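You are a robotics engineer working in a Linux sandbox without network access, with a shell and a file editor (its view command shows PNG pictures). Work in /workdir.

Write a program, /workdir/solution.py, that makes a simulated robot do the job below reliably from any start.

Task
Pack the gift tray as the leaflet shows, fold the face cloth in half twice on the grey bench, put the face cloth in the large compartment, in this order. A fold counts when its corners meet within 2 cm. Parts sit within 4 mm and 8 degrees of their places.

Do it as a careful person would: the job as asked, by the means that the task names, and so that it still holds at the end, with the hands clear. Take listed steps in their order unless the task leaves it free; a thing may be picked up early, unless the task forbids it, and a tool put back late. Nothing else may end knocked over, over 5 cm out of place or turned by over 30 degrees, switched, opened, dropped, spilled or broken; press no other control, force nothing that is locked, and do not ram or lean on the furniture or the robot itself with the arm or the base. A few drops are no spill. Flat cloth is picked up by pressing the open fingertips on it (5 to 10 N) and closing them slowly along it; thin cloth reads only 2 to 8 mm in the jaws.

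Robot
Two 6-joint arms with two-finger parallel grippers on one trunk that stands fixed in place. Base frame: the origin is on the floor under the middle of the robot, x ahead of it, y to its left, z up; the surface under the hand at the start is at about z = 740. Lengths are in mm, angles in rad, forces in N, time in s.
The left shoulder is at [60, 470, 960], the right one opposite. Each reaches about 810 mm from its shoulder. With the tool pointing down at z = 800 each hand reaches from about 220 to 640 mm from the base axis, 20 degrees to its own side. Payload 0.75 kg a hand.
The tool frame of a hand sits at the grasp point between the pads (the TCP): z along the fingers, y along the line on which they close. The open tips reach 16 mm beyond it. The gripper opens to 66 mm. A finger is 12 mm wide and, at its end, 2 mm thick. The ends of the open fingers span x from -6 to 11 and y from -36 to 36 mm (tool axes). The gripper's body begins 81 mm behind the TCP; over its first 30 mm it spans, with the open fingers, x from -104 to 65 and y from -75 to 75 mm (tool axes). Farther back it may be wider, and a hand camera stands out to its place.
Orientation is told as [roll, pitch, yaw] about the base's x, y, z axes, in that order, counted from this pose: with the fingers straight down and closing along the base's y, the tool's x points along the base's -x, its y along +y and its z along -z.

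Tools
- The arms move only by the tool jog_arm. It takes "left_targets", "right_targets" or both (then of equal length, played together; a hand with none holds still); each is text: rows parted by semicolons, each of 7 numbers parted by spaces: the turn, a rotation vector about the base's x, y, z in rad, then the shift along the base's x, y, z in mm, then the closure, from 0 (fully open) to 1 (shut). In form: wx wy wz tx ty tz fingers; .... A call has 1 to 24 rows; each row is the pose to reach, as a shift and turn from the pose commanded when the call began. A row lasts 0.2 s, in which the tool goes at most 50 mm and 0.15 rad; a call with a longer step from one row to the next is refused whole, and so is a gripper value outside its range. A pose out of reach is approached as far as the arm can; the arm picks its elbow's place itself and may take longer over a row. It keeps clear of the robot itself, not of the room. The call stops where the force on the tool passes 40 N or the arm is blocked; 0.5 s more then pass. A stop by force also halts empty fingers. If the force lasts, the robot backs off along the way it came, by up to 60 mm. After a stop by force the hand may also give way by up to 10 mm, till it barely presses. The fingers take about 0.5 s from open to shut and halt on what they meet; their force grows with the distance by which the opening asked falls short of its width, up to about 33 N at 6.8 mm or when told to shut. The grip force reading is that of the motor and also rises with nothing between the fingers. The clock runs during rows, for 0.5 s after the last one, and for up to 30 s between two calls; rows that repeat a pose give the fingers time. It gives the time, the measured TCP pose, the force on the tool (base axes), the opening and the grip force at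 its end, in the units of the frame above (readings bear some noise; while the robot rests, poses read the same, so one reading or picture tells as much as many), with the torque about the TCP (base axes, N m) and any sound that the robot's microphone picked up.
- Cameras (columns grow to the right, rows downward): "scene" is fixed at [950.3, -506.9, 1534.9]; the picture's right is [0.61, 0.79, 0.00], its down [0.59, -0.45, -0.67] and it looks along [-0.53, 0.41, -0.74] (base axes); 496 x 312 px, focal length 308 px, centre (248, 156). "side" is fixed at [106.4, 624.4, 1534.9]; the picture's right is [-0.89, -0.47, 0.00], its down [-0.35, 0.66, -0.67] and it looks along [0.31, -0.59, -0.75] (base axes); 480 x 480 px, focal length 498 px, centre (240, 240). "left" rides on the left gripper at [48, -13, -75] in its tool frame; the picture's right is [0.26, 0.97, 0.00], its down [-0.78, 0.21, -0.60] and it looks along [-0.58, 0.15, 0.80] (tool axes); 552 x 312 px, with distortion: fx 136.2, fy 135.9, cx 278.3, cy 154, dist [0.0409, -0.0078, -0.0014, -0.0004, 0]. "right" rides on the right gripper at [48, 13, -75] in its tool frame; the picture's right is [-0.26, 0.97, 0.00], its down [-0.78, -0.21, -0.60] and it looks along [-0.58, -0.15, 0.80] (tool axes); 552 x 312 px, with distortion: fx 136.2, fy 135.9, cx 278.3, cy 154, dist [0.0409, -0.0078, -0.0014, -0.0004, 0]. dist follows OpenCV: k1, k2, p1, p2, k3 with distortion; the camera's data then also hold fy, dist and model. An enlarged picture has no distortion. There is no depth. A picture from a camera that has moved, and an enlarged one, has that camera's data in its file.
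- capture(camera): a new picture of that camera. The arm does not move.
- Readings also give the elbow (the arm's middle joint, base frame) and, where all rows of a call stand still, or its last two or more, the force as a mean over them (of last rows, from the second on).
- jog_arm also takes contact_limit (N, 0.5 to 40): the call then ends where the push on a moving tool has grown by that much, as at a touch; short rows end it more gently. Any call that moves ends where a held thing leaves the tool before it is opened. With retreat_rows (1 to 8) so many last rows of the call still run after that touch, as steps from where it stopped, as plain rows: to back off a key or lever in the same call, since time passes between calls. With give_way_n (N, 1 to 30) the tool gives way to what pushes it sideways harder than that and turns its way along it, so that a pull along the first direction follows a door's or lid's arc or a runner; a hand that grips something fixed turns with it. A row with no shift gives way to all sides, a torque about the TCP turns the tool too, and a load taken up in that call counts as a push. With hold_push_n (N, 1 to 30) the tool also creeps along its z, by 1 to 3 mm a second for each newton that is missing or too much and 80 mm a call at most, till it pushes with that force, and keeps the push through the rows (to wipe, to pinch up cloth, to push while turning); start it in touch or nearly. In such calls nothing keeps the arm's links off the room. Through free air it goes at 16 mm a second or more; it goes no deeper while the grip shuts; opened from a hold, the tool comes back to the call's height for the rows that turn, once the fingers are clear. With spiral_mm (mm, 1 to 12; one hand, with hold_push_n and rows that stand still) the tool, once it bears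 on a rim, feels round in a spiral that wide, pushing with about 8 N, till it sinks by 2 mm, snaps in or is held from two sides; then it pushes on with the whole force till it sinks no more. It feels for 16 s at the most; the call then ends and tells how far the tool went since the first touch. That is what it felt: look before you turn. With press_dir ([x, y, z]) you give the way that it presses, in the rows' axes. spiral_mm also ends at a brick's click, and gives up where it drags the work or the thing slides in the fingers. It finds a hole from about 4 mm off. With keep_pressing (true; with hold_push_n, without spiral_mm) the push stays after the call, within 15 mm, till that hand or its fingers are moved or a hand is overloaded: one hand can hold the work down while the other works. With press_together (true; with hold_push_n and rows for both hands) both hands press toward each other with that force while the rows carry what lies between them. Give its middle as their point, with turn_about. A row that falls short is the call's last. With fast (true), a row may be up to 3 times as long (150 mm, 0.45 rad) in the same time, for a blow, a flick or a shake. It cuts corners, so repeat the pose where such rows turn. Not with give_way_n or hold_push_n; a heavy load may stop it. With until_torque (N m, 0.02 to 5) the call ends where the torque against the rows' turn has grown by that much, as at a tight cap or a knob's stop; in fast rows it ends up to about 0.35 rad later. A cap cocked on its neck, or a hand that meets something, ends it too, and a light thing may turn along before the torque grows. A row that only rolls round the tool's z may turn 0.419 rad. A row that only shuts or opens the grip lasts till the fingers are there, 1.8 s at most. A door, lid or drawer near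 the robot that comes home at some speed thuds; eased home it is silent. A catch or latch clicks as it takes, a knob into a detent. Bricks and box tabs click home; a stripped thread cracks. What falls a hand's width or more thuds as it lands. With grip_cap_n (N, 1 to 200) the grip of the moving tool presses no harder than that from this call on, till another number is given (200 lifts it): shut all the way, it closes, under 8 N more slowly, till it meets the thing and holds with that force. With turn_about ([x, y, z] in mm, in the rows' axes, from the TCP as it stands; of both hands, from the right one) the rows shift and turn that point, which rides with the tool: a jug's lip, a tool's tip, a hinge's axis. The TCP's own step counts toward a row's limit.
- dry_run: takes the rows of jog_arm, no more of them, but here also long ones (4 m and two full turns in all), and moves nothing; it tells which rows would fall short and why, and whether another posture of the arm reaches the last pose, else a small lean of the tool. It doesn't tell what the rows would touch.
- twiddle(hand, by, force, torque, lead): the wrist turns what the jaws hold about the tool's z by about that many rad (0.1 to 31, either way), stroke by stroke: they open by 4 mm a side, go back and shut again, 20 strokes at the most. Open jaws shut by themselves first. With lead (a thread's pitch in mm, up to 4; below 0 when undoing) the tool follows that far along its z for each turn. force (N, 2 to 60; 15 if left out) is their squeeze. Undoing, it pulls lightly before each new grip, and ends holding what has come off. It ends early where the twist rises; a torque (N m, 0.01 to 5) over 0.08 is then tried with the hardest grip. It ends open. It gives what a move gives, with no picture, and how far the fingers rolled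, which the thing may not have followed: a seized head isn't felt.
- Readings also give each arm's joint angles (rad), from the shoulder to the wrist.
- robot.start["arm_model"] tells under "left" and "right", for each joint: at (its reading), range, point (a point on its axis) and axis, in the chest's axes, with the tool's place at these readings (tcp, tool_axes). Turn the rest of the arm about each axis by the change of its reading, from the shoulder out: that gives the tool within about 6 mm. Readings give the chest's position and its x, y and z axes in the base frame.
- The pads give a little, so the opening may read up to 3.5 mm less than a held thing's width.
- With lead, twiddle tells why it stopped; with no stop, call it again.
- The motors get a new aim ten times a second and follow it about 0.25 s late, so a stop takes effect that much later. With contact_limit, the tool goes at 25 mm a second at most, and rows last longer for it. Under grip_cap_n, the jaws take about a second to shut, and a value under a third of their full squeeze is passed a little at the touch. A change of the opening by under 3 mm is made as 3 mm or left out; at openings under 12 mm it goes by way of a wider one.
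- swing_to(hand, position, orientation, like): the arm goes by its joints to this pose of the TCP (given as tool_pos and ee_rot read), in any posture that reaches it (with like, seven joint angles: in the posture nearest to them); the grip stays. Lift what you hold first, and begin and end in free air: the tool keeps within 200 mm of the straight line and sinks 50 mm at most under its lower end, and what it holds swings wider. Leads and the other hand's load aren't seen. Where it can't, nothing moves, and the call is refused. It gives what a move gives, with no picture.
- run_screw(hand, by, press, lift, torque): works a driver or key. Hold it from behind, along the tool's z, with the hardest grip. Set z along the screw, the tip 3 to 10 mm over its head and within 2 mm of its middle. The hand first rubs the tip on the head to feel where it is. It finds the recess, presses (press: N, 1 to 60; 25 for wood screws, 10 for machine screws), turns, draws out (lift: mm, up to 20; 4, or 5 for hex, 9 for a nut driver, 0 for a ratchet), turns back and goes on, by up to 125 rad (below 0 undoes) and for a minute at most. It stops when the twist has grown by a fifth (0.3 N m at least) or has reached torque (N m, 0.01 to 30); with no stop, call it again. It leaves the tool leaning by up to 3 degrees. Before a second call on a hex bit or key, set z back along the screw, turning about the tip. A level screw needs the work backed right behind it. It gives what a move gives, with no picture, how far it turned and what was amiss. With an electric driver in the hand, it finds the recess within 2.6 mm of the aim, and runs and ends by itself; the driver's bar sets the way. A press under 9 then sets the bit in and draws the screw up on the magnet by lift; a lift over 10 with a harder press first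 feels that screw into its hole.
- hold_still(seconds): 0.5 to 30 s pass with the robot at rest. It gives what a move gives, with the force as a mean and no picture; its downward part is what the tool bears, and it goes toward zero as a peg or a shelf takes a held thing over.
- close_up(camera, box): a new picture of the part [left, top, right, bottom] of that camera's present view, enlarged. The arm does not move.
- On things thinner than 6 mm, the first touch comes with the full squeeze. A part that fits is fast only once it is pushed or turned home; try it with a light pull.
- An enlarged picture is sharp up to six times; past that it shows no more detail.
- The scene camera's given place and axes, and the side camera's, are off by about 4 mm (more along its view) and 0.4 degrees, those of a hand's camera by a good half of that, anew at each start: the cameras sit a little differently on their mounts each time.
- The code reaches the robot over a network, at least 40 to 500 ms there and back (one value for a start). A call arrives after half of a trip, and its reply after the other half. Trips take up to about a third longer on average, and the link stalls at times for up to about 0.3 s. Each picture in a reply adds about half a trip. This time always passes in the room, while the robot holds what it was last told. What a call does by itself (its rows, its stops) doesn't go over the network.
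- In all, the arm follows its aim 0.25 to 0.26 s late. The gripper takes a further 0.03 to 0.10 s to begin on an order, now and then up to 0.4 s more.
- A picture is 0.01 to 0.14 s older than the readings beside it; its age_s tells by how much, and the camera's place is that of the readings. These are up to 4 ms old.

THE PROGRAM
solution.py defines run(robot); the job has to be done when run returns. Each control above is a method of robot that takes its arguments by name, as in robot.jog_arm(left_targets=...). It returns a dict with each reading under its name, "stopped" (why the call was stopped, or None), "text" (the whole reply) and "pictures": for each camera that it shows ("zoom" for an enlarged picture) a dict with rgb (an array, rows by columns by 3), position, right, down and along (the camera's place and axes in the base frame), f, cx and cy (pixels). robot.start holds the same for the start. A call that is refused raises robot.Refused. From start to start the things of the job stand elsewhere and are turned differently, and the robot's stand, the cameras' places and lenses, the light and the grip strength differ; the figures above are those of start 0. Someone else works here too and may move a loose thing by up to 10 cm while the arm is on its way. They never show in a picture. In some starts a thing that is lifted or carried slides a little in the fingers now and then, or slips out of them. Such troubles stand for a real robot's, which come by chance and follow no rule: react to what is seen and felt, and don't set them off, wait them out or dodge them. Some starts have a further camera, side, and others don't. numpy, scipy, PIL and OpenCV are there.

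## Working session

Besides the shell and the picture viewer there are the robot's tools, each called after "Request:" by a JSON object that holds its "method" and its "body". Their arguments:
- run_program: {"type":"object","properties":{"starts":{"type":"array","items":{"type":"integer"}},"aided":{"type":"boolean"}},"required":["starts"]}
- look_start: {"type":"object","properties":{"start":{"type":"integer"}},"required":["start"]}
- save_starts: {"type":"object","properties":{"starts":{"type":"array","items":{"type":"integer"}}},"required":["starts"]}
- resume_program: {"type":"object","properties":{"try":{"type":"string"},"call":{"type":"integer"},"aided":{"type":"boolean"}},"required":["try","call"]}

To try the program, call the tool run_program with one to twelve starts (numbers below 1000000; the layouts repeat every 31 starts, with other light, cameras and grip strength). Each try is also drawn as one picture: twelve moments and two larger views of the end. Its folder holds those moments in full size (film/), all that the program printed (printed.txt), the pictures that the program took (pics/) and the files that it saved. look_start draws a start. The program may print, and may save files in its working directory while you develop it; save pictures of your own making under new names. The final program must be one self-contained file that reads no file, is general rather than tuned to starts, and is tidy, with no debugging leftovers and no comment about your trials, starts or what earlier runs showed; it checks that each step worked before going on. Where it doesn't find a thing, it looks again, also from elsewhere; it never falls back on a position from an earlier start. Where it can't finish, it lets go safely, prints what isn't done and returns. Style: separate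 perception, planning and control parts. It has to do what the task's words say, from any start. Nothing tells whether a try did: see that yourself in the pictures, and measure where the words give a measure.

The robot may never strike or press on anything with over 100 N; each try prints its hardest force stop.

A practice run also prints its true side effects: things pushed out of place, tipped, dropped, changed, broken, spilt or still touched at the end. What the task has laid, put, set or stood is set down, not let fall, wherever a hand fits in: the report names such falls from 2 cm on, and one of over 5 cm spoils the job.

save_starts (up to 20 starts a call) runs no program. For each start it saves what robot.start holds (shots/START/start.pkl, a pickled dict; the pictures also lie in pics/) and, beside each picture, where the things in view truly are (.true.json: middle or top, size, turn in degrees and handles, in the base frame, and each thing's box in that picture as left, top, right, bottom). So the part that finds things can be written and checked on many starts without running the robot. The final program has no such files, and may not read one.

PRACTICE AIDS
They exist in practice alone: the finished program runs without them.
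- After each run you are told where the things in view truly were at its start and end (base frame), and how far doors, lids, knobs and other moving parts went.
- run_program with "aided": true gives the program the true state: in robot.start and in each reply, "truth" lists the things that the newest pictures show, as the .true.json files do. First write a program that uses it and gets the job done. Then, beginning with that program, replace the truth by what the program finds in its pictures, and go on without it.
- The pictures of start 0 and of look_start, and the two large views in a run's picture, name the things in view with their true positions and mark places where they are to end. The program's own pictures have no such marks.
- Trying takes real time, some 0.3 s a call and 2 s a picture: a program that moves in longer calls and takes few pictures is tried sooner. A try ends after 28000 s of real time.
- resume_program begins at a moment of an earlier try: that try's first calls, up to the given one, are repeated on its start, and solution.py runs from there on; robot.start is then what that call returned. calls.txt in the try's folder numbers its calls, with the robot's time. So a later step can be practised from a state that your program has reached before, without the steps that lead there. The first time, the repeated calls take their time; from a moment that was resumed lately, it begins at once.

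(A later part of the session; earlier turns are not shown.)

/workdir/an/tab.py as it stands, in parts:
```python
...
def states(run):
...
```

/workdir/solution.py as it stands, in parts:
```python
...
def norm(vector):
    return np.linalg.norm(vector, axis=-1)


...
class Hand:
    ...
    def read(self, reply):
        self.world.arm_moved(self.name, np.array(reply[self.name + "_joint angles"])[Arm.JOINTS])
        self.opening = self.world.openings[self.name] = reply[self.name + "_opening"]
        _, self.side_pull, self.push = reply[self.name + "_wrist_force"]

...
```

```bash
cd /workdir; cat tools/f2pics.sh; ls runs/057_start52 runs/057_start52/pics | head -150 | tr '\n' ' '; grep -n "STATE1" -A14 runs/057_start52/out.txt | cut -c1-200 | head -40
```

```text
#!/bin/sh
cd /workdir; fs=""
for r in "$@"; do n=$(grep "^STATE1" runs/$r/out.txt | head -1 | awk '{print substr($2,2)}'); set -- $(for f in runs/$r/o*_right.jpg; do k=$(basename $f | cut -c2-4 | sed 's/^0*//'); [ $k -ge $n ] && echo $f; done); fs="$fs $1 $4 $5"; done
python3 - $fs <<'P'
import sys
from PIL import Image
ims=[Image.open(f) for f in sys.argv[1:]]
ims=[i.crop((0,0,i.height,i.height)).resize((480,480)) for i in ims]
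W=Image.new('RGB',(480*3,480*(len(ims)//3)))
for k,i in enumerate(ims): W.paste(i,(480*(k%3),480*(k//3)))
W.save('tmp/m.png')
P
runs/057_start52: calls.txt ck_hem.pkl ck_once.pkl ck_packed.pkl f001_001.jpg f002_002.jpg f009_003.jpg f011_004.jpg f030_005.jpg f033_006.jpg f035_007.jpg f041_008.jpg f043_009.jpg f048_010.jpg f051_011.jpg f053_012.jpg f055_013.jpg f061_014.jpg f063_015.jpg f063_016.jpg f065_017.jpg f065_018.jpg f067_019.jpg f067_020.jpg f072_021.jpg f074_022.jpg f076_023.jpg f078_024.jpg f080_025.jpg f086_026.jpg f088_027.jpg f088_028.jpg f090_029.jpg f090_030.jpg f092_031.jpg f092_032.jpg f097_033.jpg f099_034.jpg f104_035.jpg f107_036.jpg f109_037.jpg f115_038.jpg f117_039.jpg f122_040.jpg f125_041.jpg f127_042.jpg f129_043.jpg f135_044.jpg f137_045.jpg f137_046.jpg f137_047.jpg f137_048.jpg f137_049.jpg f137_050.jpg f137_051.jpg f137_052.jpg f137_053.jpg f137_054.jpg f137_055.jpg f137_056.jpg f137_057.jpg f137_058.jpg f137_059.jpg f139_060.jpg f139_061.jpg f141_062.jpg f141_063.jpg f146_064.jpg f148_065.jpg f153_066.jpg f156_067.jpg f156_068.jpg f162_069.jpg f162_070.jpg f162_071.jpg f162_072.jpg f165_073.jpg f165_074.jpg f165_075.jpg f165_076.jpg f170_077.jpg f170_078.jpg f173_079.jpg f175_080.jpg f175_081.jpg f177_082.jpg f177_083.jpg f183_084.jpg f185_085.jpg f185_086.jpg f187_087.jpg f187_088.jpg f189_089.jpg f189_090.jpg f193_091.jpg f195_092.jpg f200_093.jpg f202_094.jpg f204_095.jpg f206_096.jpg f208_097.jpg f210_098.jpg f218_099.jpg f220_100.jpg f220_101.jpg f222_102.jpg f222_103.jpg f224_104.jpg f224_105.jpg f226_106.jpg f230_107.jpg f232_108.jpg f237_109.jpg f240_110.jpg f242_111.jpg f248_112.jpg f250_113.jpg f255_114.jpg f258_115.jpg f260_116.jpg f266_117.jpg f268_118.jpg f268_119.jpg f270_120.jpg f270_121.jpg f272_122.jpg f272_123.jpg f274_124.jpg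 f274_125.jpg f274_126.jpg f274_127.jpg f276_128.jpg f276_129.jpg f276_130.jpg f276_131.jpg f276_132.jpg f278_133.jpg f278_134.jpg f280_135.jpg f284_136.jpg f284_137.jpg f286_138.jpg f286_139.jpg f288_140.jpg f290_141.jpg f296_142.jpg f296_143.jpg f296_144.jpg f296_145.jpg 302:STATE1   n375 t468 [[424, 129, 743], [368, -140, 743], [361, -133, 754], [417, 123, 756]] 0.52 760.0 | r [339.4  -4.6 991.1] o66.1 Fz-5
303-  first [ 298.86 -133.78] 76.57610819993023
304-  first [ 298.86 -133.79] 76.57610819993023
305-down     n383 t475 [[424, 129, 743], [368, -140, 743], [361, -133, 754], [417, 123, 756]] 0.52 760.0 | r [ 303.3 -117.8  746.3] o55.1 Fz18
306-pinched  n385 t479 [[422, 120, 743], [361, -150, 743], [353, -145, 756], [414, 114, 756]] 0.49 768.0 | r [ 307.2 -114.3  743.8] o8.4 Fz7
307-  flap 31.600466215275674 16.600466215275677 8.4
308-arc      n386 t483 [[422, 117, 743], [358, -31, 834], [391, 2, 871], [414, 111, 756]] 0.28 876.0 | r [337.5  13.4 848.6] o7.2 Fz-2
309-  last [360.55 124.68]
310-  flap 30.100466215275674 16.600466215275677 7.2
311-arc      n388 t485 [422, 117, 743] rel [[-8, -7, 13], [-24, -63, 33], [-12, -17, 51]] 0.25 798.0 SPREAD 67 | r [356.8  94.2 766.9] o7.2 Fz2
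312-open     n389 t487 [422, 117, 743] rel [[-7, -7, 12], [-4, 5, 31], [4, -12, 32]] 0.26 807.0 SPREAD 19 | r [358.9 105.2 769.8] o30.0 Fz0
313-free     n390 t489 [422, 117, 743] rel [[-7, -6, 6], [-4, 13, 12], [7, -8, 22]] 0.28 781.0 SPREAD 24 | r [357.  102.2 823.8] o30.0 Fz-2
314-   fit n393 right [' tray'] q=[0.91] surprise 1 err [ 1.9 -5.7 -0.1]
315-  box 22624.0 [156.12 156.14] 1.0
316-STATE2   n395 t500 [422, 117, 743] rel [[-7, -6, 6], [-4, 13, 12], [7, -8, 22]] 0.28 781.0 SPREAD 24 | r [306.5  25.9 983.7] o66.1 Fz-4
```

```bash
cd /workdir; cat src/e_control.py; sed -n 1,175p src/f_packing.py
```

```text
# ========================================================================= control

class Hand:
    """One arm's readings, and what is known of its commands."""

    FRICTION = np.array([4.0, 14.0, 7.5, 5.0, 6.0, 4.0]) / 1000
    SAG = np.array([0.0, 0.0, -22.0, 0.0, 11.0, 0.0]) / 1000
    WIDEST = 66.0

    def __init__(self, name, world, start):
        self.name, self.world, self.arm = name, world, world.arms[name]
        self.lead, self.pressing = np.zeros(6), None
        self.read(start)
        self.gap = self.opening if self.opening < self.WIDEST - 1 else self.WIDEST

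    def read(self, reply):
        self.world.arm_moved(self.name, np.array(reply[self.name + "_joint angles"])[Arm.JOINTS])
        self.opening = self.world.openings[self.name] = reply[self.name + "_opening"]
        _, self.side_pull, self.push = reply[self.name + "_wrist_force"]

    @property
    def tool(self):
        return self.world.tool(self.name)

    @property
    def pose(self):
        tool = self.tool
        return pose_of(tool, self.arm.bearing(tool[:3, 3]))

    def command(self):
        """The frame that the motors are thought to aim at."""
        if self.pressing is not None:
            return self.pressing
        return self.arm.tool_at(self.world.joints[self.name] + self.SAG + self.lead)

    def commands_for(self, poses):
        """Frames to command so that the tool passes these poses in spite of the joints' friction."""
        offsets = self.world.joint_offsets(self.name)
        joints = resting = self.world.joints[self.name]
        for pose in poses:
            joints = self.arm.joints_for(tool_frame(pose), joints + offsets) - offsets
            moving = abs(joints - resting) > 0.0012
            self.lead = np.where(moving, np.sign(joints - resting) * self.FRICTION, self.lead)
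            resting = np.where(moving, joints, resting)
            yield self.arm.tool_at(resting + self.SAG + self.lead)


class Motion:
    """Moves the hands along paths of poses."""

    def __init__(self, robot, world):
        self.robot = robot
        self.hands = {name: Hand(name, world, robot.start) for name in HANDS}

    def call(self, tool, **arguments):
        reply = getattr(self.robot, tool)(**arguments)
        for hand in self.hands.values():
            hand.read(reply)
        return reply

    def follow(self, paths, step=36.0, gaps=None, press=False, **options):
        """Takes each hand through its poses, in step with the other. Tells why it stopped, if it did.

        With press, the last pose lies beyond something on which the hand is to bear.
        """
        corners = {hand: np.array([hand.pose, *path]) for hand, path in paths.items()}
        legs = np.max([np.maximum(norm(np.diff(c[:, :3], axis=0)), 290 * norm(np.diff(c[:, 3:], axis=0)))
                       for c in corners.values()], axis=0)
        times = np.concatenate([k + np.linspace(0, 1, max(1, int(np.ceil(leg / step))) + 1)[1:]
                                for k, leg in enumerate(legs)])
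        plans = {}
        for hand, poses in corners.items():
            dense = np.array([np.interp(times, np.arange(len(poses)), column) for column in poses.T]).T
            frames = [hand.command(), *hand.commands_for(dense)]
            gap = (gaps or {}).get(hand, hand.gap)
            plans[hand] = list(zip(frames, np.linspace(hand.gap, gap, len(frames))))
            hand.pressing = frames[-1] if press else None
        return self.play(self.refined(plans), options)

    @staticmethod
    def refined(plans):
        """The plans with rows put in where a step would be too long."""
        result = {hand: plan[:1] for hand, plan in plans.items()}
        for k in range(1, len(next(iter(plans.values())))):
            steps = {hand: row_between(plan[k - 1][0], plan[k][0]) for hand, plan in plans.items()}
            count = int(max(max(norm(s[:3]) / 0.145, norm(s[3:]) / 48) for s in steps.values())) + 1
            for hand, step in steps.items():
                before = plans[hand][k - 1][0]
                result[hand] += [(frame(before[:3, 3] + step[3:] * share, turn(step[:3] * share) @ before[:3, :3]),
                                  plans[hand][k][1]) for share in np.arange(1, count + 1) / count]
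        return result

    def play(self, plans, options):
        rows = len(next(iter(plans.values()))) - 1
        for part in np.array_split(np.arange(1, rows + 1), (rows + 23) // 24):
            targets = {}
            for hand, plan in plans.items():
                targets[hand.name + "_targets"] = ";".join(
                    " ".join("%.4f" % value for value in
                             [*row_between(plan[part[0] - 1][0], plan[k][0]), 1 - plan[k][1] / Hand.WIDEST])
                    for k in part)
                hand.gap = plan[part[-1]][1]
            reply = self.call("jog_arm", **targets, **options)
            stopped = reply["stopped"] or ("out of reach" if "out of reach" in reply["text"] else None)
            if stopped:
                for hand in plans:
                    hand.lead, hand.pressing = np.zeros(6), None
                return stopped
        return None

    def settle(self, targets, within=1.5, tries=2):
        """Corrects a move's sideways miss; a small one with the wrist alone, which sticks least."""
        for _ in range(tries):
            paths = {}
            for hand, pose in targets.items():
                miss = pose - hand.pose
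                if max(norm(miss[:2]), 80 * abs(miss[3])) > within:
                    paths[hand] = [swung(hand.pose, pose) if norm(miss[:2]) < 7 else pose]
            if not paths or self.follow(paths):
                return

    def sink(self, hand, depth, within=1.5, down=-UP, **options):
        """Lowers the hand by a depth. Tells why it stopped, if it did."""
        start, way = hand.pose, np.r_[down, 0, 0, 0]
        stopped = self.follow({hand: [start + depth * way]}, step=7, **options)
        short = depth - (hand.pose - start) @ way
        if not stopped and short > within:
            stopped = self.follow({hand: [start + (depth - 0.35 * short) * way]}, **options)
        return stopped

    def set_jaws(self, gaps, rows=1, **options):
        """Brings the jaws to these gaps while the arms stand still."""
        for count in (rows, 1, 1):
            plans = {hand: [(np.eye(4), value) for value in np.linspace(hand.gap, gap, count + 1)]
                     for hand, gap in gaps.items()}
            if self.play(plans, options) != "out of reach":
                return

    def wait(self, seconds):
        self.call("hold_still", seconds=seconds)


def row_between(first, second):
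    return np.r_[turn_vector(second[:3, :3] @ first[:3, :3].T), second[:3, 3] - first[:3, 3]]


# ========================================================================= the job

class Cell:
    """The robot with its picture of the world, and the skills that both parts of the job use."""

    def __init__(self, robot):
        self.world = World(robot.start)
        self.eyes = Eyes(robot, self.world)
        self.motion = Motion(robot, self.world)
        self.left, self.right = (self.motion.hands[name] for name in HANDS)
        self.tray = Thing(TRAY)

    @property
    def front(self):
        """The least x at which the bench is known to bear."""
        return self.world.outline_points(self.tray)[:, 0].min() - 10

    @property
    def far(self):
        return self.world.outline_points(self.tray)[:, 0].max()

    @property
    def beside(self):
        """The y from which on the bench is clear of the tray."""
        return self.world.outline_points(self.tray)[:, 1].max()

    def go(self, hand, path, **options):
        stopped = self.motion.follow({hand: path}, **options)
        if stopped and "left the tool" not in stopped:
            self.motion.follow({hand: [raised(hand.pose, 40)]})
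        return not stopped

    def travel(self, hand, pose, gap=None):
        """Takes an empty hand to a pose, high enough to pass over everything."""
        here = hand.pose
        path = [pose]
        if norm(pose[:2] - here[:2]) > 60 or abs(pose[3] - here[3]) > 0.5:
            path = [raised(end, max(0.0, TRAVEL_Z - end[2])) for end in (here, pose)] + path
        return self.go(hand, path, gaps={hand: hand.gap if gap is None else gap})

    def rest(self, *hands):
        for hand in hands:
            if norm(hand.pose[:3] - RESTING[hand.name][:3]) > 30 or norm(hand.pose[3:] - RESTING[hand.name][3:]) > 0.15:
                self.travel(hand, RESTING[hand.name])

    def calibrate_cameras(self):
        """Finds how each hand's camera sits on its mount from where the fingertips show."""
        for hand in (self.left, self.right):
            tips = apply(hand.tool, np.vstack(finger_pieces(hand.opening)))
            self.world.update(self.eyes.look(hand.name, tips), [Thing(FINGERS)], 4.5)

    def search(self, things, others=()):
        """Finds the things on the bench, looking from more places until all are clearly seen."""
        found = {thing.shape: [] for thing in things}
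        taken = [self.world.place_of(other)[:2, 3] for other in others if other.base is not None]
        hands = (self.right, self.left) if TRAY in found else (self.left, self.right)
        stations = [(hand, lookouts(hand.name)[k]) for ks in ((0, 1), (2, 3)) for hand in hands for k in ks]
        for number, (hand, pose) in enumerate([*stations[:4], (None, None), *stations[4:]]):
            if hand:
                self.rest(self.left if hand is self.right else self.right)
                self.travel(hand, pose, Hand.WIDEST)
            view = self.eyes.look(hand.name if hand else "scene")
            for shape, best in found.items():
                for sighting in sightings(view, self.world.camera(view), shape, *WORK_AREA):
                    if shape is TRAY or not (self.in_tray(sighting[1]) or any(norm(sighting[1] - p) < 40 for p in taken)):
                        best.append(sighting)
            chosen = choose_sightings(things, found)
            if number % 2 and all(thing in chosen and chosen[thing][0] > CLEAR_SCORE[thing.shape] for thing in things):
                break
        for thing, (_, place, yaw) in chosen.items():
            self.world.lay(thing, place, yaw, 30)
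        missing = [thing.shape.name for thing in things if thing not in chosen]
        if missing:
            raise Trouble("not found: " + ", ".join(missing))

    def in_tray(self, place, margin=10):
        local = apply(inverse(self.world.place_of(self.tray)), np.array([*place, BENCH]))
        return bool((abs(local[:2]) < TRAY.size[:2] / 2 + margin).all())

    def resight(self, hand, thing, radius, others=()):
        """Finds a thing anew near where it was, from where the hand is. Returns the view that shows it, or None."""
        place = self.world.place_of(thing)[:3, 3]
        view = self.eyes.look(hand.name, place + ring(radius + thing.shape.size[0] / 2, 0))
        if thing is self.tray and thing.contents:
            self.world.jostled(thing)
            if self.world.update(view, [thing], 8, least=0.78):
                return view
        rivals = [self.world.place_of(other)[:2, 3] for other in [*others, *self.tray.contents]
                  if other.shape.colours == thing.shape.colours]
        found = sightings(view, self.world.camera(view), thing.shape, place[:2] - radius, place[:2] + radius,
                          yaw_of(thing.base) if thing is self.tray else None)
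        for score, spot, yaw in sorted(found, key=lambda s: norm(s[1] - place[:2]) / 400 - s[0]):
            if any(norm(spot - rival) < 30 for rival in rivals):
                continue
            if (thing is self.tray or not self.in_tray(spot)) and self.world.update_at(view, thing, spot, yaw):
                return view
            if (thing is not self.tray and (self.in_tray(place[:2], 120) or not self.in_tray(spot))
                    and score > 0.5 and self.world.update_at(view, thing, spot, yaw, level=False)):
                return view
        return None

    def set_down(self, hand, foot):
        """Lowers what a hand holds, whose foot is at that level, till it bears on something, and lets go."""
        self.motion.follow({hand: [raised(hand.pose, BENCH - foot)]}, step=10, contact_limit=9)
        self.motion.set_jaws({hand: Hand.WIDEST}, rows=4)
        self.go(hand, [raised(hand.pose, 60)], step=20)

    def withdraw(self):
        """Sets down whatever the hands still hold, and takes them clear."""
        for hand in (self.right, self.left):
            if hand.gap == 0 and hand.opening > 1.2:
                self.set_down(hand, hand.pose[2] - 6)
            self.rest(hand)

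    def look_at_tray(self, x=-40, z=210, yaw=0.0):
        """Measures the tray's place anew from above it. Tells whether it was seen."""
        tray = self.world.place_of(self.tray)
        place = apply(tray, np.array([x, 0, 0]))
        self.travel(self.right, turned_near(make_pose(place, BENCH + z, yaw_of(tray) + yaw), self.right.arm), Hand.WIDEST)
        return self.resight(self.right, self.tray, 110)

    def survey_tray(self):
        """Finds the tray, and learns the right arm's errors from two views of it."""
        for _ in range(3):
            self.search([self.tray])
            if self.look_at_tray() and self.look_at_tray(-60, 130, np.pi / 2):
                return
        raise Trouble("the tray was not found")


CLEAR_SCORE = {TRAY: 0.6, DISH: 0.6, RACK: 0.8, SOAP: 0.72, LIGHT: 0.86}


def choose_sightings(things, found):
    """Gives each thing its best sighting, no two at one place."""
    chosen = {}
    ranked = sorted(((shape, sighting) for shape, group in found.items() for sighting in group),
                    key=lambda entry: CLEAR_SCORE[entry[0]] - entry[1][0])
    for shape, sighting in ranked:
        waiting = [thing for thing in things if thing.shape is shape and thing not in chosen]
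        if waiting and all(norm(sighting[1] - other[1]) > 45 for other in chosen.values()):
            chosen[waiting[0]] = sighting
    return chosen


class Packer:
    """Puts the five parts in the tray."""

    HOLD_DOUBTS = [(1.5, 0.6, 1.2, 0.015, 0.025, 0.012), (2.5, 0.6, 1.5, 0.015, 0.2, 0.012),
                   (7.0, 0.6, 6.0, 0.015, 0.12, 0.012), (16.0, 0.6, 14.0, 0.015, 0.3, 0.012)]
    SEAT_DOUBTS = [(3.0, 3.0, 2.0, 0.04, 0.04, 0.06), (8.0, 8.0, 6.0, 0.18, 0.18, 0.18)]

    def __init__(self, cell, folder):
        self.cell, self.world, self.eyes, self.motion = cell, cell.world, cell.eyes, cell.motion
        self.folder, self.slides, self.crowded = folder, 0, None
        self.parts = [Thing(shape) for shape in (DISH, RACK, SOAP, LIGHT, LIGHT)]
        self.packed = cell.tray.contents
        self.allowance, self.last_seen = {part: np.zeros(2) for part in self.parts}, None
        self.clutter = self.cloth = np.zeros((0, 2))

    def spots(self, part):
        """Where in the tray the leaflet has the part and, if it is stacked, where the one beneath it is."""
        index = self.parts.index(part)
        spot = np.array([WELLS_X, (0, 0, 0, -WELLS_Y, WELLS_Y)[index]])
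        return [spot, self.packed[self.parts[index - 1]][:2, 3]] if part.shape in (RACK, SOAP) else [spot]

    def goal(self, part):
        spots = self.spots(part)
        place = 0.6 * spots[0] + 0.4 * spots[-1]
        return self.world.place_of(self.cell.tray) @ level_frame(*place, SEAT_LEVEL[part.shape], np.pi / 2)

    def others(self, part):
        return [other for other in self.parts if other is not part and other not in self.packed]
```

```bash
cd /workdir; ls runs/057_start52/ | grep "^o" | tr '\n' ' '; tools/f2pics.sh 057_start52 057_start41 057_start46; sed -n '/^class Eyes/,/^class /p' src/c_perception.py; sed -n '/^class View/,/^class /p' src/c_perception.py
```

```text
o330_left.jpg o333_right.jpg o336_right.jpg o338_right.jpg o347_left.jpg o349_left.jpg o362_right.jpg o363_left.jpg o366_right.jpg o367_left.jpg o375_right.jpg o378_right.jpg o380_right.jpg o387_right.jpg o395_right.jpg o412_right.jpg out.txt class Eyes:
    """Takes pictures."""

    def __init__(self, robot, world):
        self.robot, self.world = robot, world
        self.casts = {camera: colour_cast(picture) for camera, picture in robot.start["pictures"].items()}

    def look(self, camera, points=None, margin=12):
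        """A picture of the camera's whole view, or of the part in which the points show."""
        first = self.robot.start["pictures"][camera]
        size = np.array(first["rgb"].shape[1::-1], float)
        low, high = np.zeros(2), size
        if points is not None:
            place = self.world.tool(camera) @ self.world.mounts[camera] if camera in HANDS else camera_frame(first)
            seen = apply(inverse(place), points)
            pixels = [first["cx"], first["cy"]] + first["f"] * seen[:, :2] / np.maximum(seen[:, 2:], 10)
            low, high = (pixels.min(axis=0) - margin).clip(0, size), (pixels.max(axis=0) + margin).clip(0, size)
            half = size / 2 * np.clip(max((high - low) / size), 0.3, 1.0)
            middle = ((low + high) / 2).clip(half, size - half)
            low, high = middle - half, middle + half
        reply = self.robot.close_up(camera=camera, box=[round(float(value), 1) for value in (*low, *high)])
        return View(camera, reply["pictures"]["zoom"], self.casts[camera], self.world.joints.get(camera),
                    self.world.openings.get(camera))
class View:
    """An undistorted picture with its camera's data; cast is the tint that this camera gives to grey things."""

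    def __init__(self, camera, picture, cast, joints=None, opening=None):
        self.camera, self.joints, self.opening = camera, joints, opening
        self.read_frame = camera_frame(picture)
        self.focal, self.centre = picture["f"], np.array([picture["cx"], picture["cy"]]) - 0.5
        self.rgb = cv2.GaussianBlur(picture["rgb"].astype(np.float32), (0, 0), 0.7)
        self.log = np.log(self.rgb + 12)
        tint, level = np.ptp(self.log - cast, axis=2), self.log.mean(axis=2)
        grey = (tint < 0.13) & (level > 4.3)
        self.white = np.median(self.log[grey], axis=0) if grey.mean() > 0.03 else 5.0 + cast
        dark = (level < min(self.white.mean() - 0.62, 4.35)) & (tint < 0.2)
        self.robot = cv2.dilate(cv2.morphologyEx(dark.astype(np.uint8), cv2.MORPH_OPEN, np.ones((5, 5))),
                                np.ones((5, 5)))

    def pixels(self, points):
        """Where points in the camera's axes show."""
        return self.centre + self.focal * points[..., :2] / np.maximum(points[..., 2:], 1.0)

    def sample(self, image, pixels):
        """The image at these pixels; NaN outside it."""
        maps = pixels.astype(np.float32)
        return cv2.remap(image.astype(np.float32), maps[..., 0], maps[..., 1], cv2.INTER_LINEAR,
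                         borderMode=cv2.BORDER_CONSTANT, borderValue=(np.nan,) * 4)

    def coloured(self, colours):
        """Mask of the pixels of some colour classes."""
        log = cv2.GaussianBlur(self.log, (0, 0), 0.7) - self.white
        red, blue, level = log[..., 0] - log[..., 1], log[..., 2] - log[..., 1], log.mean(axis=2)
        masks = {"teal": (red < -0.13) & (blue > -0.2) & (blue < 0.1),
                 "brown": (red - blue > 0.24) & (red > 0.06) & (blue < -0.11) & (blue < -0.6 * red),
                 "pink": (red > 0.11) & (blue > -0.4 * red - 0.05) & (blue < 0.55 * red),
                 "purple": (blue > 0.14) & (red > 0.06) & (blue > 0.9 * red)}
        return np.any([masks[colour] for colour in colours], axis=0) & (level > -1.45)


def colour_cast(picture):
    """The commonest tint in a picture of the grey bench."""
    log = np.log(cv2.GaussianBlur(picture["rgb"].astype(np.float32), (0, 0), 1.5) + 12).reshape(-1, 3)
    tints = log - log.mean(axis=1, keepdims=True)
    cast = np.median(tints, axis=0)
    return np.median(tints[(np.ptp(tints - cast, axis=1) < 0.13) & (log.mean(axis=1) > 4.3)], axis=0)


def camera_frame(picture):
    return frame(picture["position"], nearest_turn(np.array([picture[k] for k in ("right", "down", "along")]).T))


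class Plan:
```

View /workdir/tmp/m.png

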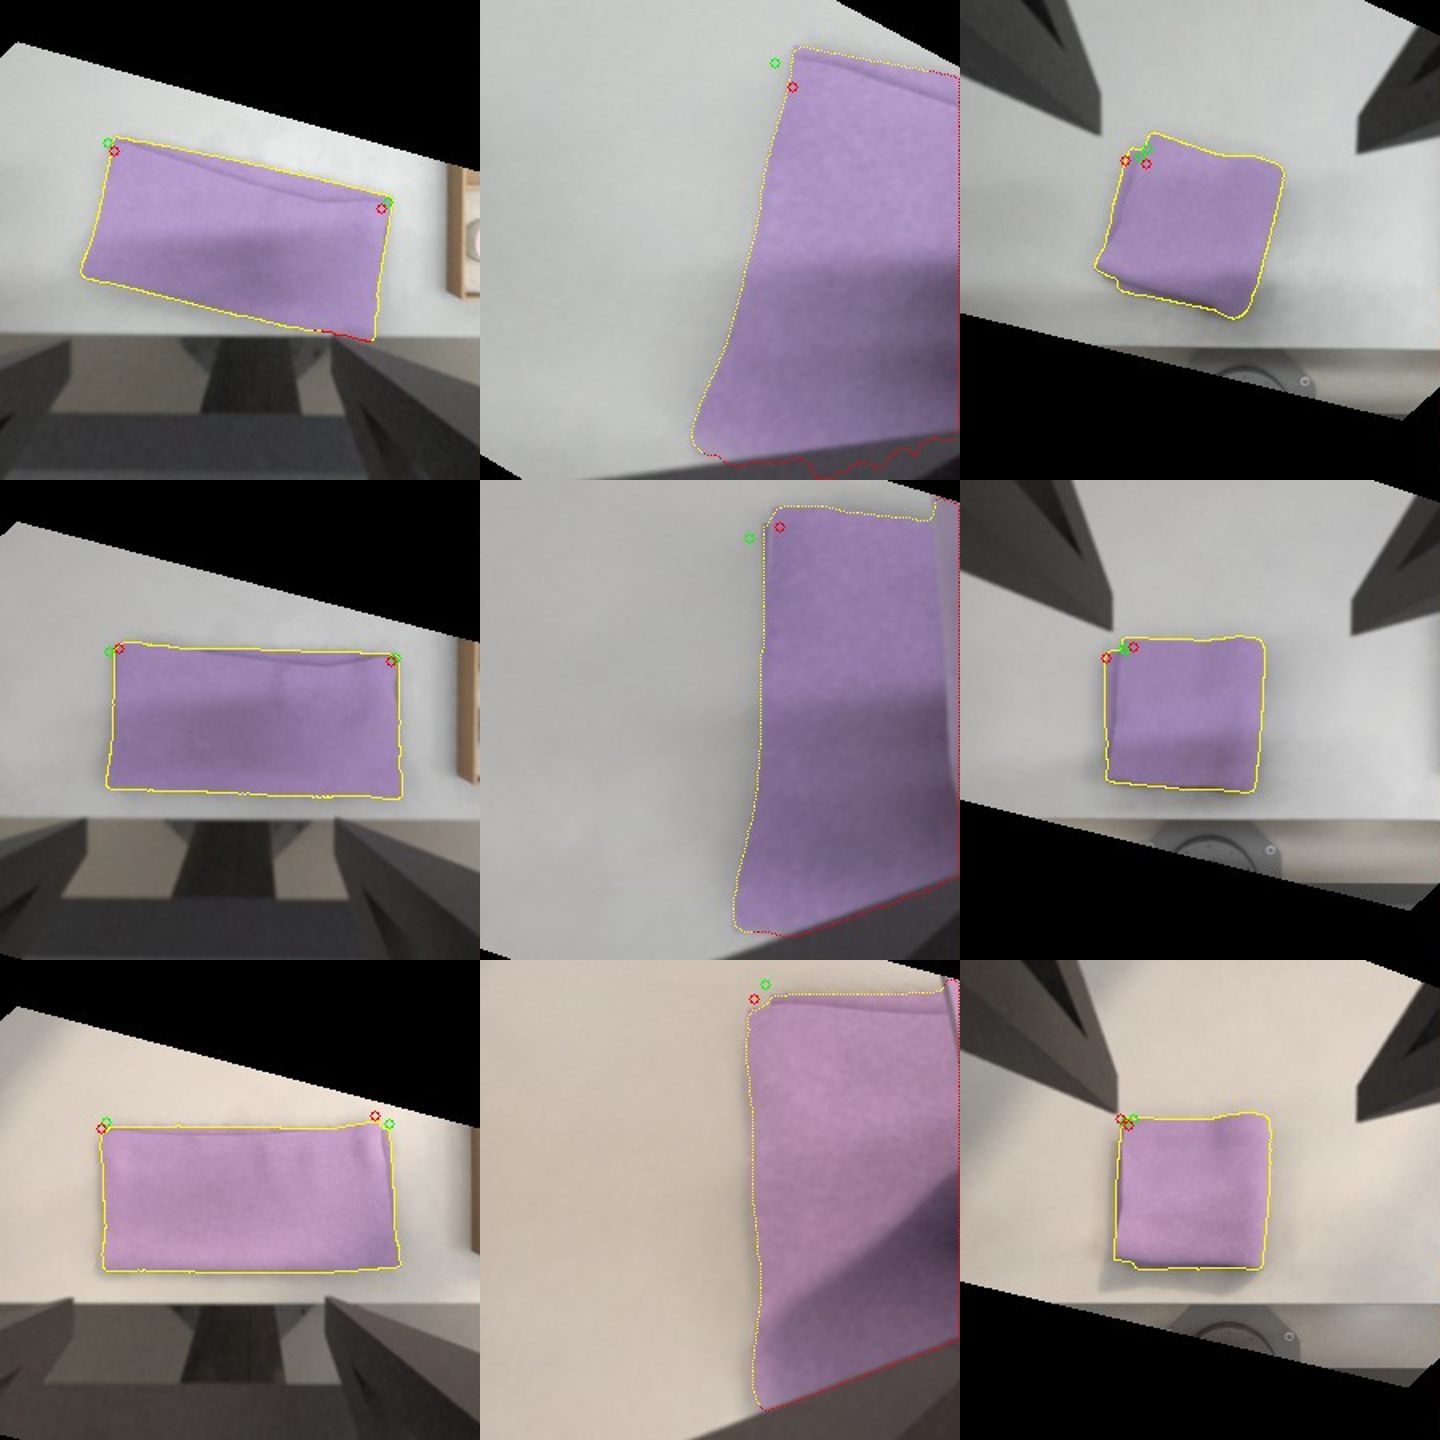

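```bash
cd /workdir; cat an/tabs.py; cat an/rel1.py; for r in 052 053 054 057 058 059 060 061 062 063 064 066; do f=$(ls runs/${r}_*/*.py 2>/dev/null | head -1); echo $r $f $(ls runs/${r}_* | grep -c calls.txt); done; ls runs/066_start343 | grep -v "jpg"; ls runs/066_start343/ | wc -l
```

```text
import sys,glob,re,numpy as np
sys.argv,pats=sys.argv[:1],sys.argv[1:]
exec(open('an/tab.py').read())
def hands(l):
    return {m[0]:(np.array([float(x) for x in m[1].split()]),float(m[2])) for m in re.findall(r'\| ([lr]) \[([^\]]*)\] o([\d.]+)',l)}
rows=[]
for pat in pats:
  for run in sorted(glob.glob('/workdir/runs/'+pat)):
    try: T,ev=states(run)
    except Exception: continue
    tags=[e[0] for e in ev]
    if 'STATE1' not in tags: continue
    s1=tags.index('STATE1'); h=max(k for k in range(s1) if tags[k]=='HEM')
    sp=[k for k in range(h,s1) if tags[k]=='spread']
    if len(sp)!=6: continue
    C=T[ev[s1][1]][0]
    L=np.argsort(C[:,1]); r=L[:2][np.argsort(C[L[:2],2])]; l=L[2:][np.argsort(C[L[2:],2])]; a,d,b,c=l[0],l[1],r[0],r[1]
    line=(C[a]-C[b])[:2]; line/=np.linalg.norm(line); M=np.array([[line[1],-line[0]],line])
    off=M@((C[d]+C[c]-C[a]-C[b])[:2]/2)
    E=T[ev[sp[0]][1]][0]; H=hands(ev[sp[0]][2]); F=T[ev[sp[1]][1]][0]; H1=hands(ev[sp[1]][2]); G=T[ev[sp[5]][1]][0]; H5=hands(ev[sp[5]][2])
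    if len(H)<2 or len(H1)<2 or len(H5)<2: continue
    tl,tr=E[d]-H['l'][0],E[c]-H['r'][0]
    o=open(run+'/out.txt').read(); t=re.findall(r'  taut ([\d.]+)',o)
    row=dict(run=run[-12:],off=off,tl=tl,tr=tr,ol=H['l'][1],orr=H['r'][1],span=np.linalg.norm(H5['l'][0]-H5['r'][0]),
       hang=((E[a]+E[b]-H['l'][0]-H['r'][0])/2)[1],laid=((F[a]+F[b]-H1['l'][0]-H1['r'][0])/2)[1],hland=(M@((H5['l'][0]+H5['r'][0]-G[a]-G[b])[:2]/2)),
       cland=M@((G[d]+G[c]-G[a]-G[b])[:2]/2),dz=G[d,2]-G[c,2],cspan=np.linalg.norm((G[d]-G[c])[:2]))
    rows.append(row)
    print(' '.join('%s %s'%(k,v if k=='run' else np.round(v).astype(int) if np.ndim(v) else '%4.1f'%v) for k,v in row.items()))
import pickle; pickle.dump(rows,open('tmp/tabrows.pkl','wb'))
import sys,glob,re,numpy as np
sys.argv,pats=sys.argv[:1],sys.argv[1:]
exec(open('an/tab.py').read())
def hands(l):
    return {m[0]:(np.array([float(x) for x in m[1].split()]),float(m[2])) for m in re.findall(r'\| ([lr]) \[([^\]]*)\] o([\d.]+)',l)}
for pat in pats:
  for run in sorted(glob.glob('/workdir/runs/'+pat)):
    try: T,ev=states(run)
    except Exception: continue
    tags=[e[0] for e in ev]
    for s1 in [k for k in range(len(tags)) if tags[k]=='STATE1'][:1]:
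        sp=max(k for k in range(s1) if tags[k]=='spread')
        C=T[ev[s1][1]][0]
        L=np.argsort(C[:,1]); r=L[:2][np.argsort(C[L[:2],2])]; l=L[2:][np.argsort(C[L[2:],2])]; a,d,b,c=l[0],l[1],r[0],r[1]
        line=(C[a]-C[b])[:2]; line/=np.linalg.norm(line); M=np.array([[line[1],-line[0],0],[*line,0],[0,0,1]])
        G=T[ev[sp][1]][0]; H=hands(ev[sp][2]); f=lambda v:'%3d %3d %2d'%tuple(np.round(M@v))
        if len(H)<2: continue
        txt='%s hands %s ,%s'%(run[-3:],f(H['l'][0]-G[a]),f(H['r'][0]-G[b]))
        for n in range(ev[sp][1],ev[sp][1]+3):
            E=T[n][0]; txt+=' | %s ,%s (%2d)'%(f(E[d]-G[a]),f(E[c]-G[b]),(M@(E[a]-G[a]))[1])
        print(txt)
052 runs/052_start10/solution.py 12
053 runs/053_start10/solution.py 12
054 runs/054_start32/solution.py 12
057 runs/057_start31/solution.py 12
058 runs/058_start54/solution.py 12
059 runs/059_start121/solution.py 12
060 runs/060_start100/solution.py 12
061 runs/061_start126/solution.py 12
062 runs/062_start157/solution.py 12
063 runs/063_start219/solution.py 12
064 runs/064_start281/solution.py 12
066 runs/066_start1039/solution.py 12
calls.txt
film
film.png
fits.pkl
log.pkl
out.txt
pics
printed.txt
solution.py
v016_left.pkl
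v019_right.pkl
v035_left.pkl
v038_right.pkl
v040_right.pkl
v042_right.pkl
v052_left.pkl
v054_left.pkl
v073_right.pkl
v074_left.pkl
v077_right.pkl
v078_left.pkl
v085_right.pkl
v102_left.pkl
v105_right.pkl
43
```

```bash
cd /workdir; cut -c1-230 runs/066_start347/out.txt | sed -n '/^pair  /,/^STATE1/p' | head -70; cat tools/dbg.py 2>/dev/null | head -120; cat tools/mkc.sh
```

```text
pair     n19 t25 [[503, 3, 743], [407, -23, 743], [407, -186, 743], [539, -3, 743]] 0.33 802.0 | r [429.9 -79.9 976.8] o65.9 Fz-3
down     n22 t30 [[498, 11, 746], [407, -24, 743], [408, -186, 743], [566, -6, 743]] 0.34 795.0 | r [442.1 -37.2 751.2] o65.9 Fz4
down     n23 t31 [[499, 12, 746], [409, -25, 743], [408, -186, 743], [566, -6, 743]] 0.34 795.0 | r [443.6 -38.8 749.5] o65.9 Fz6
down     n24 t32 [[499, 12, 745], [409, -25, 743], [408, -186, 743], [566, -6, 743]] 0.34 795.0 | r [443.8 -38.6 748.6] o65.9 Fz6
down     n25 t32 [[500, 12, 745], [410, -24, 743], [408, -186, 743], [567, -7, 743]] 0.34 795.0 | r [445.  -37.2 748.3] o65.9 Fz7
down     n26 t33 [[500, 12, 745], [410, -24, 743], [408, -186, 743], [568, -7, 743]] 0.34 794.0 | r [445.4 -36.8 748. ] o65.9 Fz7
down     n27 t34 [[500, 13, 746], [410, -24, 742], [408, -186, 743], [568, -8, 743]] 0.34 794.0 | r [446.5 -36.5 747.1] o65.9 Fz9
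down     n28 t35 [[500, 13, 746], [410, -24, 742], [408, -186, 743], [568, -8, 743]] 0.34 795.0 | r [445.8 -35.6 746.6] o65.9 Fz10
pinched  n30 t39 [[503, 30, 749], [425, -37, 742], [413, -176, 743], [569, -16, 743]] 0.29 802.0 | r [444.6 -33.1 746.5] o22.6 Fz12
dragged  n31 t42 [[472, 103, 751], [415, 58, 742], [429, -81, 743], [530, 117, 743]] 0.27 813.0 | r [430.   65.7 753.2] o18.1 Fz6
open     n32 t44 [[472, 102, 750], [410, 59, 743], [422, -81, 743], [547, 121, 743]] 0.32 803.0 | r [426.5  69.2 748.4] o59.6 Fz2
free     n33 t46 [[472, 100, 751], [410, 59, 743], [419, -85, 743], [547, 121, 743]] 0.34 801.0 | r [421.8  63.1 800.7] o59.6 Fz-4
pair [[(array([539.74, 135.23]), np.float64(172.7206416912984), np.float64(1.53042126903435)), (array([419.55, -77.2 ]), np.float64(21.839498957995918), np.float64(2.297719137300164)), (array([502.85, -35.5 ]), np.float64(112.7173
pair     n41 t57 [[472, 100, 751], [410, 59, 743], [419, -85, 743], [547, 121, 743]] 0.34 801.0 | r [394.1  -9.7 967.8] o65.9 Fz-4
  near right [419.55 -77.2 ] [(array([414.57, -78.78]), np.float64(22.166725640986506), np.float64(0.6879247433740785))]
  near right [414.57 -78.78] [(array([414.14, -78.03]), np.float64(21.168903705219158), np.float64(0.31679989782349716))]
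down     n48 t64 [[472, 100, 751], [410, 59, 743], [419, -85, 743], [547, 121, 743]] 0.34 801.0 | r [414.3 -61.1 739.7] o36.3 Fz7
down     n49 t65 [[472, 101, 751], [410, 59, 743], [422, -84, 743], [547, 121, 743]] 0.34 801.0 | r [417.4 -59.4 739.5] o36.6 Fz9
down     n50 t66 [[472, 101, 751], [410, 59, 743], [423, -83, 743], [547, 121, 743]] 0.34 801.0 | r [417.7 -58.3 739.3] o36.6 Fz12
pinched  n52 t70 [[472, 99, 750], [409, 59, 743], [427, -76, 750], [547, 121, 744]] 0.34 800.0 | r [418.4 -55.5 739.6] o3.3 Fz8
aside    n53 t72 [[472, 99, 749], [408, 60, 743], [434, -69, 771], [549, 116, 744]] 0.34 798.0 | r [419.2 -52.7 759.9] o3.0 Fz-5
  near left [539.74 135.23] [(array([547.86, 125.64]), np.float64(169.74388077257981), np.float64(0.3924949590965626))]
  near left [547.86 125.64] [(array([549.75, 123.09]), np.float64(169.50380038473378), np.float64(0.3356892739738974))]
down     n63 t85 [[472, 99, 749], [408, 60, 743], [434, -70, 774], [550, 115, 744]] 0.35 798.0 | l [535.9 117.  743.1] o36.3 Fz3 | r [419.7 -53.9 761.4] o3.0 Fz-3
down     n64 t86 [[472, 99, 749], [408, 60, 743], [434, -70, 774], [551, 114, 745]] 0.35 798.0 | l [537.6 115.3 742.3] o36.3 Fz6 | r [420.4 -53.6 762.5] o3.0 Fz-3
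down     n65 t87 [[472, 99, 749], [408, 60, 743], [434, -70, 774], [551, 114, 745]] 0.35 798.0 | l [537.6 115.8 741.7] o36.3 Fz14 | r [420.4 -53.6 762.5] o3.0 Fz-3
pinched  n67 t90 [[472, 98, 748], [408, 60, 743], [434, -70, 775], [547, 113, 755]] 0.34 798.0 | l [538.7 115.9 741.5] o3.0 Fz10 | r [420.  -54.  762.5] o3.0 Fz-3
spread   n68 t93 [[487, 58, 743], [446, -113, 743], [495, -146, 974], [494, 50, 971]] 0.28 974.0 | l [487.7  50.1 955.8] o2.6 Fz-4 | r [ 482.3 -130.8  958.1] o3.0 Fz-5
spread   n69 t94 [[487, 59, 743], [448, -123, 743], [498, -161, 975], [491, 66, 975]] 0.28 975.0 | l [484.4  65.9 957.9] o2.6 Fz1 | r [ 486.1 -145.8  961. ] o3.0 Fz-1
spread   n70 t95 [[488, 59, 743], [447, -125, 743], [495, -166, 975], [491, 69, 978]] 0.27 978.0 | l [485.5  69.6 962. ] o2.6 Fz0 | r [ 483.1 -151.1  960.2] o3.0 Fz1
spread   n71 t96 [[488, 60, 743], [447, -125, 743], [494, -167, 975], [490, 74, 977]] 0.27 977.0 | l [484.   75.  960.2] o2.6 Fz1 | r [ 483.  -151.8  959.5] o3.0 Fz2
spread   n72 t97 [[488, 60, 743], [446, -127, 743], [495, -171, 975], [488, 75, 976]] 0.26 976.0 | l [482.3  74.8 961.1] o2.6 Fz2 | r [ 484.1 -156.4  959.7] o3.0 Fz1
spread   n73 t98 [[489, 60, 743], [446, -131, 743], [494, -174, 976], [489, 79, 976]] 0.24 976.0 | l [483.2  79.6 960. ] o2.6 Fz1 | r [ 482.  -158.8  961.1] o3.0 Fz1
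spread   n74 t98 [[489, 60, 743], [446, -131, 743], [494, -177, 975], [486, 79, 977]] 0.24 977.0 | l [480.3  79.1 961.4] o2.6 Fz1 | r [ 482.8 -161.9  959.4] o3.0 Fz1
spread   n75 t99 [[489, 60, 743], [449, -134, 743], [492, -177, 977], [486, 83, 976]] 0.23 977.0 | l [480.2  82.4 959.4] o2.6 Fz1 | r [ 481.2 -161.6  962.7] o3.0 Fz0
  taut 254.0 [15.6 16.9 17.3 17.  18.6 21.4 26.8]
HEM      n75 t99 [[489, 60, 743], [449, -134, 743], [492, -177, 977], [486, 83, 976]] 0.23 977.0 | l [480.2  82.4 959.4] o2.6 Fz1 | r [ 481.2 -161.6  962.7] o3.0 Fz0
spread   n76 t101 [[511, 109, 813], [523, -156, 810], [545, -161, 1062], [523, 98, 1067]] 0.15 1067.0 | l [ 518.4   96.3 1050.9] o2.6 Fz-2 | r [ 532.8 -145.9 1047.2] o3.3 Fz-6
spread   n77 t104 [[457, 104, 744], [478, -169, 743], [352, -174, 880], [324, 87, 882]] 0.6 882.0 | l [320.   88.  865.9] o2.6 Fz2 | r [ 339.8 -162.6  865.4] o3.3 Fz-2
spread   n78 t106 [[455, 104, 744], [478, -169, 743], [401, -178, 848], [392, 83, 849]] 0.54 849.0 | l [390.9  83.2 832.8] o2.6 Fz3 | r [ 391.1 -165.5  830.9] o3.3 Fz3
  near right [ 457.39 -176.13] [(array([ 475.48, -158.47]), np.float64(98.56801912740478), np.float64(0.45410698135540806))]
  near left [457.39  95.87] [(array([456.33, 114.76]), np.float64(-171.9163248511643), np.float64(0.3981948718560714))]
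spread   n81 t109 [[461, 105, 744], [474, -169, 743], [420, -154, 835], [392, 104, 836]] 0.54 836.0 | l [385.9 103.9 820.7] o2.6 Fz2 | r [ 408.2 -143.3  820.3] o3.3 Fz2
spread   n82 t110 [[461, 105, 744], [474, -169, 743], [461, -150, 796], [434, 108, 798]] 0.51 798.0 | l [425.8 107.6 783. ] o2.6 Fz1 | r [ 448.1 -139.5  782.1] o3.3 Fz2
  near right [ 475.48 -158.47] [(array([ 472.07, -159.37]), np.float64(97.21430931683632), np.float64(0.41468443236049457))]
  near left [456.33 114.76] [(array([459.58, 111.61]), np.float64(-176.63861837432069), np.float64(4.932741594742612))]
spread   n85 t112 [[462, 105, 744], [474, -169, 743], [475, -150, 769], [450, 106, 770]] 0.51 770.0 | l [440.6 105.1 757. ] o2.6 Fz1 | r [ 461.5 -138.3  756.1] o3.3 Fz1
open     n86 t119 [[461, 105, 744], [474, -169, 743], [484, -163, 754], [456, 107, 757]] 0.51 759.0 | l [437.2 101.1 757.4] o29.2 Fz2 | r [ 466.6 -145.7  754.3] o30.3 Fz1
free     n87 t121 [[461, 105, 744], [474, -169, 743], [484, -163, 754], [456, 107, 757]] 0.51 759.0 | l [442.7 112.7 816.1] o29.6 Fz-5 | r [ 465.6 -148.5  819.1] o30.3 Fz-5
  box 38987.0 [142.22 285.47] 0.992797118847539
STATE1   n91 t130 [[461, 105, 744], [474, -169, 743], [484, -163, 754], [456, 107, 757]] 0.51 759.0 | l [ 299.9  248.8 1030.3] o29.6 Fz-1 | r [398.  -29.7 991.4] o65.9 Fz-5
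pair     n112 t166 [[463, 102, 744], [475, -175, 743], [487, -169, 753], [458, 103, 757]] 0.52 759.0 | r [374.  -54.7 978.7] o64.4 Fz-3
ALL DONE
END      n112 t166 [[463, 102, 744], [475, -175, 743], [487, -169, 753], [458, 103, 757]] 0.52 759.0 | r [374.  -54.7 978.7] o64.4 Fz-3
real 438 sim 166
#!/bin/sh
cd /workdir
python3 - <<'PY'
import glob,pickle,zlib,base64,os
out=[]
for f in sorted(glob.glob('runs/*/ck_*.pkl'))[-12:]:
    d=pickle.load(open(f,'rb')); d['run']=f.split('/')[1]; out.append(d)
open('tmp/_cks.py','w').write('\nCKS=%r\n'%base64.b64encode(zlib.compress(pickle.dumps(out[::-1]))).decode())
PY
cat src/*.py exp/dbg.py exp/spy2.py tmp/_cks.py exp/ck.py "$@" > solution.py; python3 -m py_compile solution.py
```

```bash
cd /workdir; for r in 052 053 054 057 058 059 060 061 062 063 064 065 066; do f=$(ls runs/${r}_*/solution.py | head -1); echo $r $(grep -h "HEM, INSIDE\|  BIAS =\|ACROSS, BITE" $f); done
cat > an/reg1.py <<'E'
import sys,glob,re,numpy as np
sys.argv,pats=sys.argv[:1],sys.argv[1:]
exec(open('an/tab.py').read())
def hands(l):
    return {m[0]:(np.array([float(x) for x in m[1].split()]),float(m[2])) for m in re.findall(r'\| ([lr]) \[([^\]]*)\] o([\d.]+)',l)}
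rows=[]
for pat in pats:
  for run in sorted(glob.glob('/workdir/runs/'+pat)):
    try: T,ev=states(run)
    except Exception: continue
    tags=[e[0] for e in ev]
    if 'STATE1' not in tags: continue
    s1=tags.index('STATE1')
    if 'HEM' not in tags[:s1]: continue
    h=max(k for k in range(s1) if tags[k]=='HEM')
    sp=[k for k in range(h,s1) if tags[k]=='spread']
    src=open(run+'/solution.py').read()
    B=np.array(eval(re.findall(r'  BIAS = np.array\((.*)\)',src)[0]),float)
    C=T[ev[s1][1]][0]
    L=np.argsort(C[:,1]); r=L[:2][np.argsort(C[L[:2],2])]; l=L[2:][np.argsort(C[L[2:],2])]; a,d,b,c=l[0],l[1],r[0],r[1]
    line=(C[a]-C[b])[:2]; ang=np.degrees(np.arctan2(-line[0],line[1])); line/=np.linalg.norm(line); M=np.array([[line[1],-line[0]],line])
    H=hands(ev[sp[0]][2]); H5=hands(ev[sp[-1]][2]); G=T[ev[sp[-1]][1]][0]
    if len(H)<2 or len(H5)<2: continue
    o=open(run+'/out.txt').read(); o=o[:o.index('STATE1')]; t=re.findall(r'  taut ([\d.]+) \[(.*)\]',o)[-1]
    pulls=[float(x) for x in t[1].split()]
    row=dict(run=run[-12:],L=M@(C[d]-C[a])[:2],R=M@(C[c]-C[b])[:2],B=B,ol=H['l'][1],orr=H['r'][1],taut=float(t[0]),span=np.linalg.norm(H5['l'][0]-H5['r'][0]),ang=ang,dp=pulls[-1]-min(pulls),hz=(H5['l'][0][2]-740,H5['r'][0][2]-740),
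      hl=M@(H5['l'][0]-G[a])[:2],hr=M@(H5['r'][0]-G[b])[:2],n=len(sp))
    rows.append(row)
    print(' '.join('%s %s'%(k,v if k=='run' else np.round(v).astype(int) if np.ndim(v) else '%4.1f'%v) for k,v in row.items() if k!='B'))
import pickle; pickle.dump(rows,open('tmp/reg1.pkl','wb'))
E
python3 an/reg1.py '057*' '058*' '059*' '06[0-46]*'
```

```text
052 HEM, INSIDE, SPAN, BIAS, PRESS = 16.0, 8.0, 208.0, 6.0, 11.0
053 HEM, INSIDE, SPAN, BIAS, PRESS = 16.0, 8.0, 208.0, 6.0, 11.0
054 HEM, INSIDE, SPAN, BIAS, PRESS = 16.0, 8.0, 208.0, 6.0, 11.0
057 HEM, INSIDE, SPAN, PRESS = 16.0, 8.0, 208.0, 11.0 ACROSS, BITE, FLAP = 70.0, 17.0, 10.0 BIAS = np.array([[3.5, 10.5], [4.5, 10.5]])
058 HEM, INSIDE, SPAN, PRESS = 16.0, 8.0, 208.0, 11.0 ACROSS, BITE, FLAP = 70.0, 17.0, 10.0 BIAS = np.array([[6.5, 9.5], [-4.5, 9.5]])
059 HEM, INSIDE, SPAN, PRESS = 16.0, 8.0, 208.0, 11.0 ACROSS, BITE, FLAP = 70.0, 17.0, 10.0 BIAS = np.array([[6.5, 8.3], [-2.5, 8.3]])
060 HEM, INSIDE, SPAN, PRESS = 16.0, 8.0, 208.0, 11.0 ACROSS, BITE, FLAP = 70.0, 17.0, 10.0 BIAS = np.array([[6.5, 8.3], [-2.5, 8.3]])
061 HEM, INSIDE, SPAN, PRESS = 16.0, 8.0, 208.0, 11.0 ACROSS, BITE, FLAP = 70.0, 17.0, 10.0 BIAS = np.array([[6.5, 8.3], [-2.5, 8.3]])
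062 HEM, INSIDE, SPAN, PRESS = 16.0, 8.0, 208.0, 11.0 ACROSS, BITE, FLAP = 70.0, 17.0, 10.0 BIAS = np.array([[6.5, 8.3], [-2.5, 8.3]])
063 HEM, INSIDE, PRESS = 16.0, 8.0, 11.0 ACROSS, BITE, FLAP, DRIFT = 70.0, 17.0, 10.0, 5.0 BIAS = np.array([[5.0, 8.3], [-3.5, 8.3]])
064 HEM, INSIDE, PRESS = 16.0, 8.0, 11.0 ACROSS, BITE, FLAP = 70.0, 17.0, 19.0 BIAS = np.array([[5.0, 8.3], [-3.5, 8.3]])
065 HEM, INSIDE, PRESS = 16.0, 8.0, 11.0 ACROSS, BITE, FLAP = 70.0, 17.0, 14.5 BIAS = np.array([[5.0, 8.3], [-3.5, 8.3]])
066 HEM, INSIDE, SLACK, PRESS = 16.0, 8.0, 11.0, 11.0 ACROSS, BITE, FLAP = 70.0, 17.0, 14.5 BIAS = np.array([[5.0, 8.3], [-3.5, 8.3]])Traceback (most recent call last):
  File "/workdir/an/reg1.py", line 24, in <module>
    o=open(run+'/out.txt').read(); o=o[:o.index('STATE1')]; t=re.findall(r'  taut ([\d.]+) \[(.*)\]',o)[-1]
                                                              ~~~~~~~~~~~~~~~~~~~~~~~~~~~~~~~~~~~~~~~~~^^^^
IndexError: list index out of range
```

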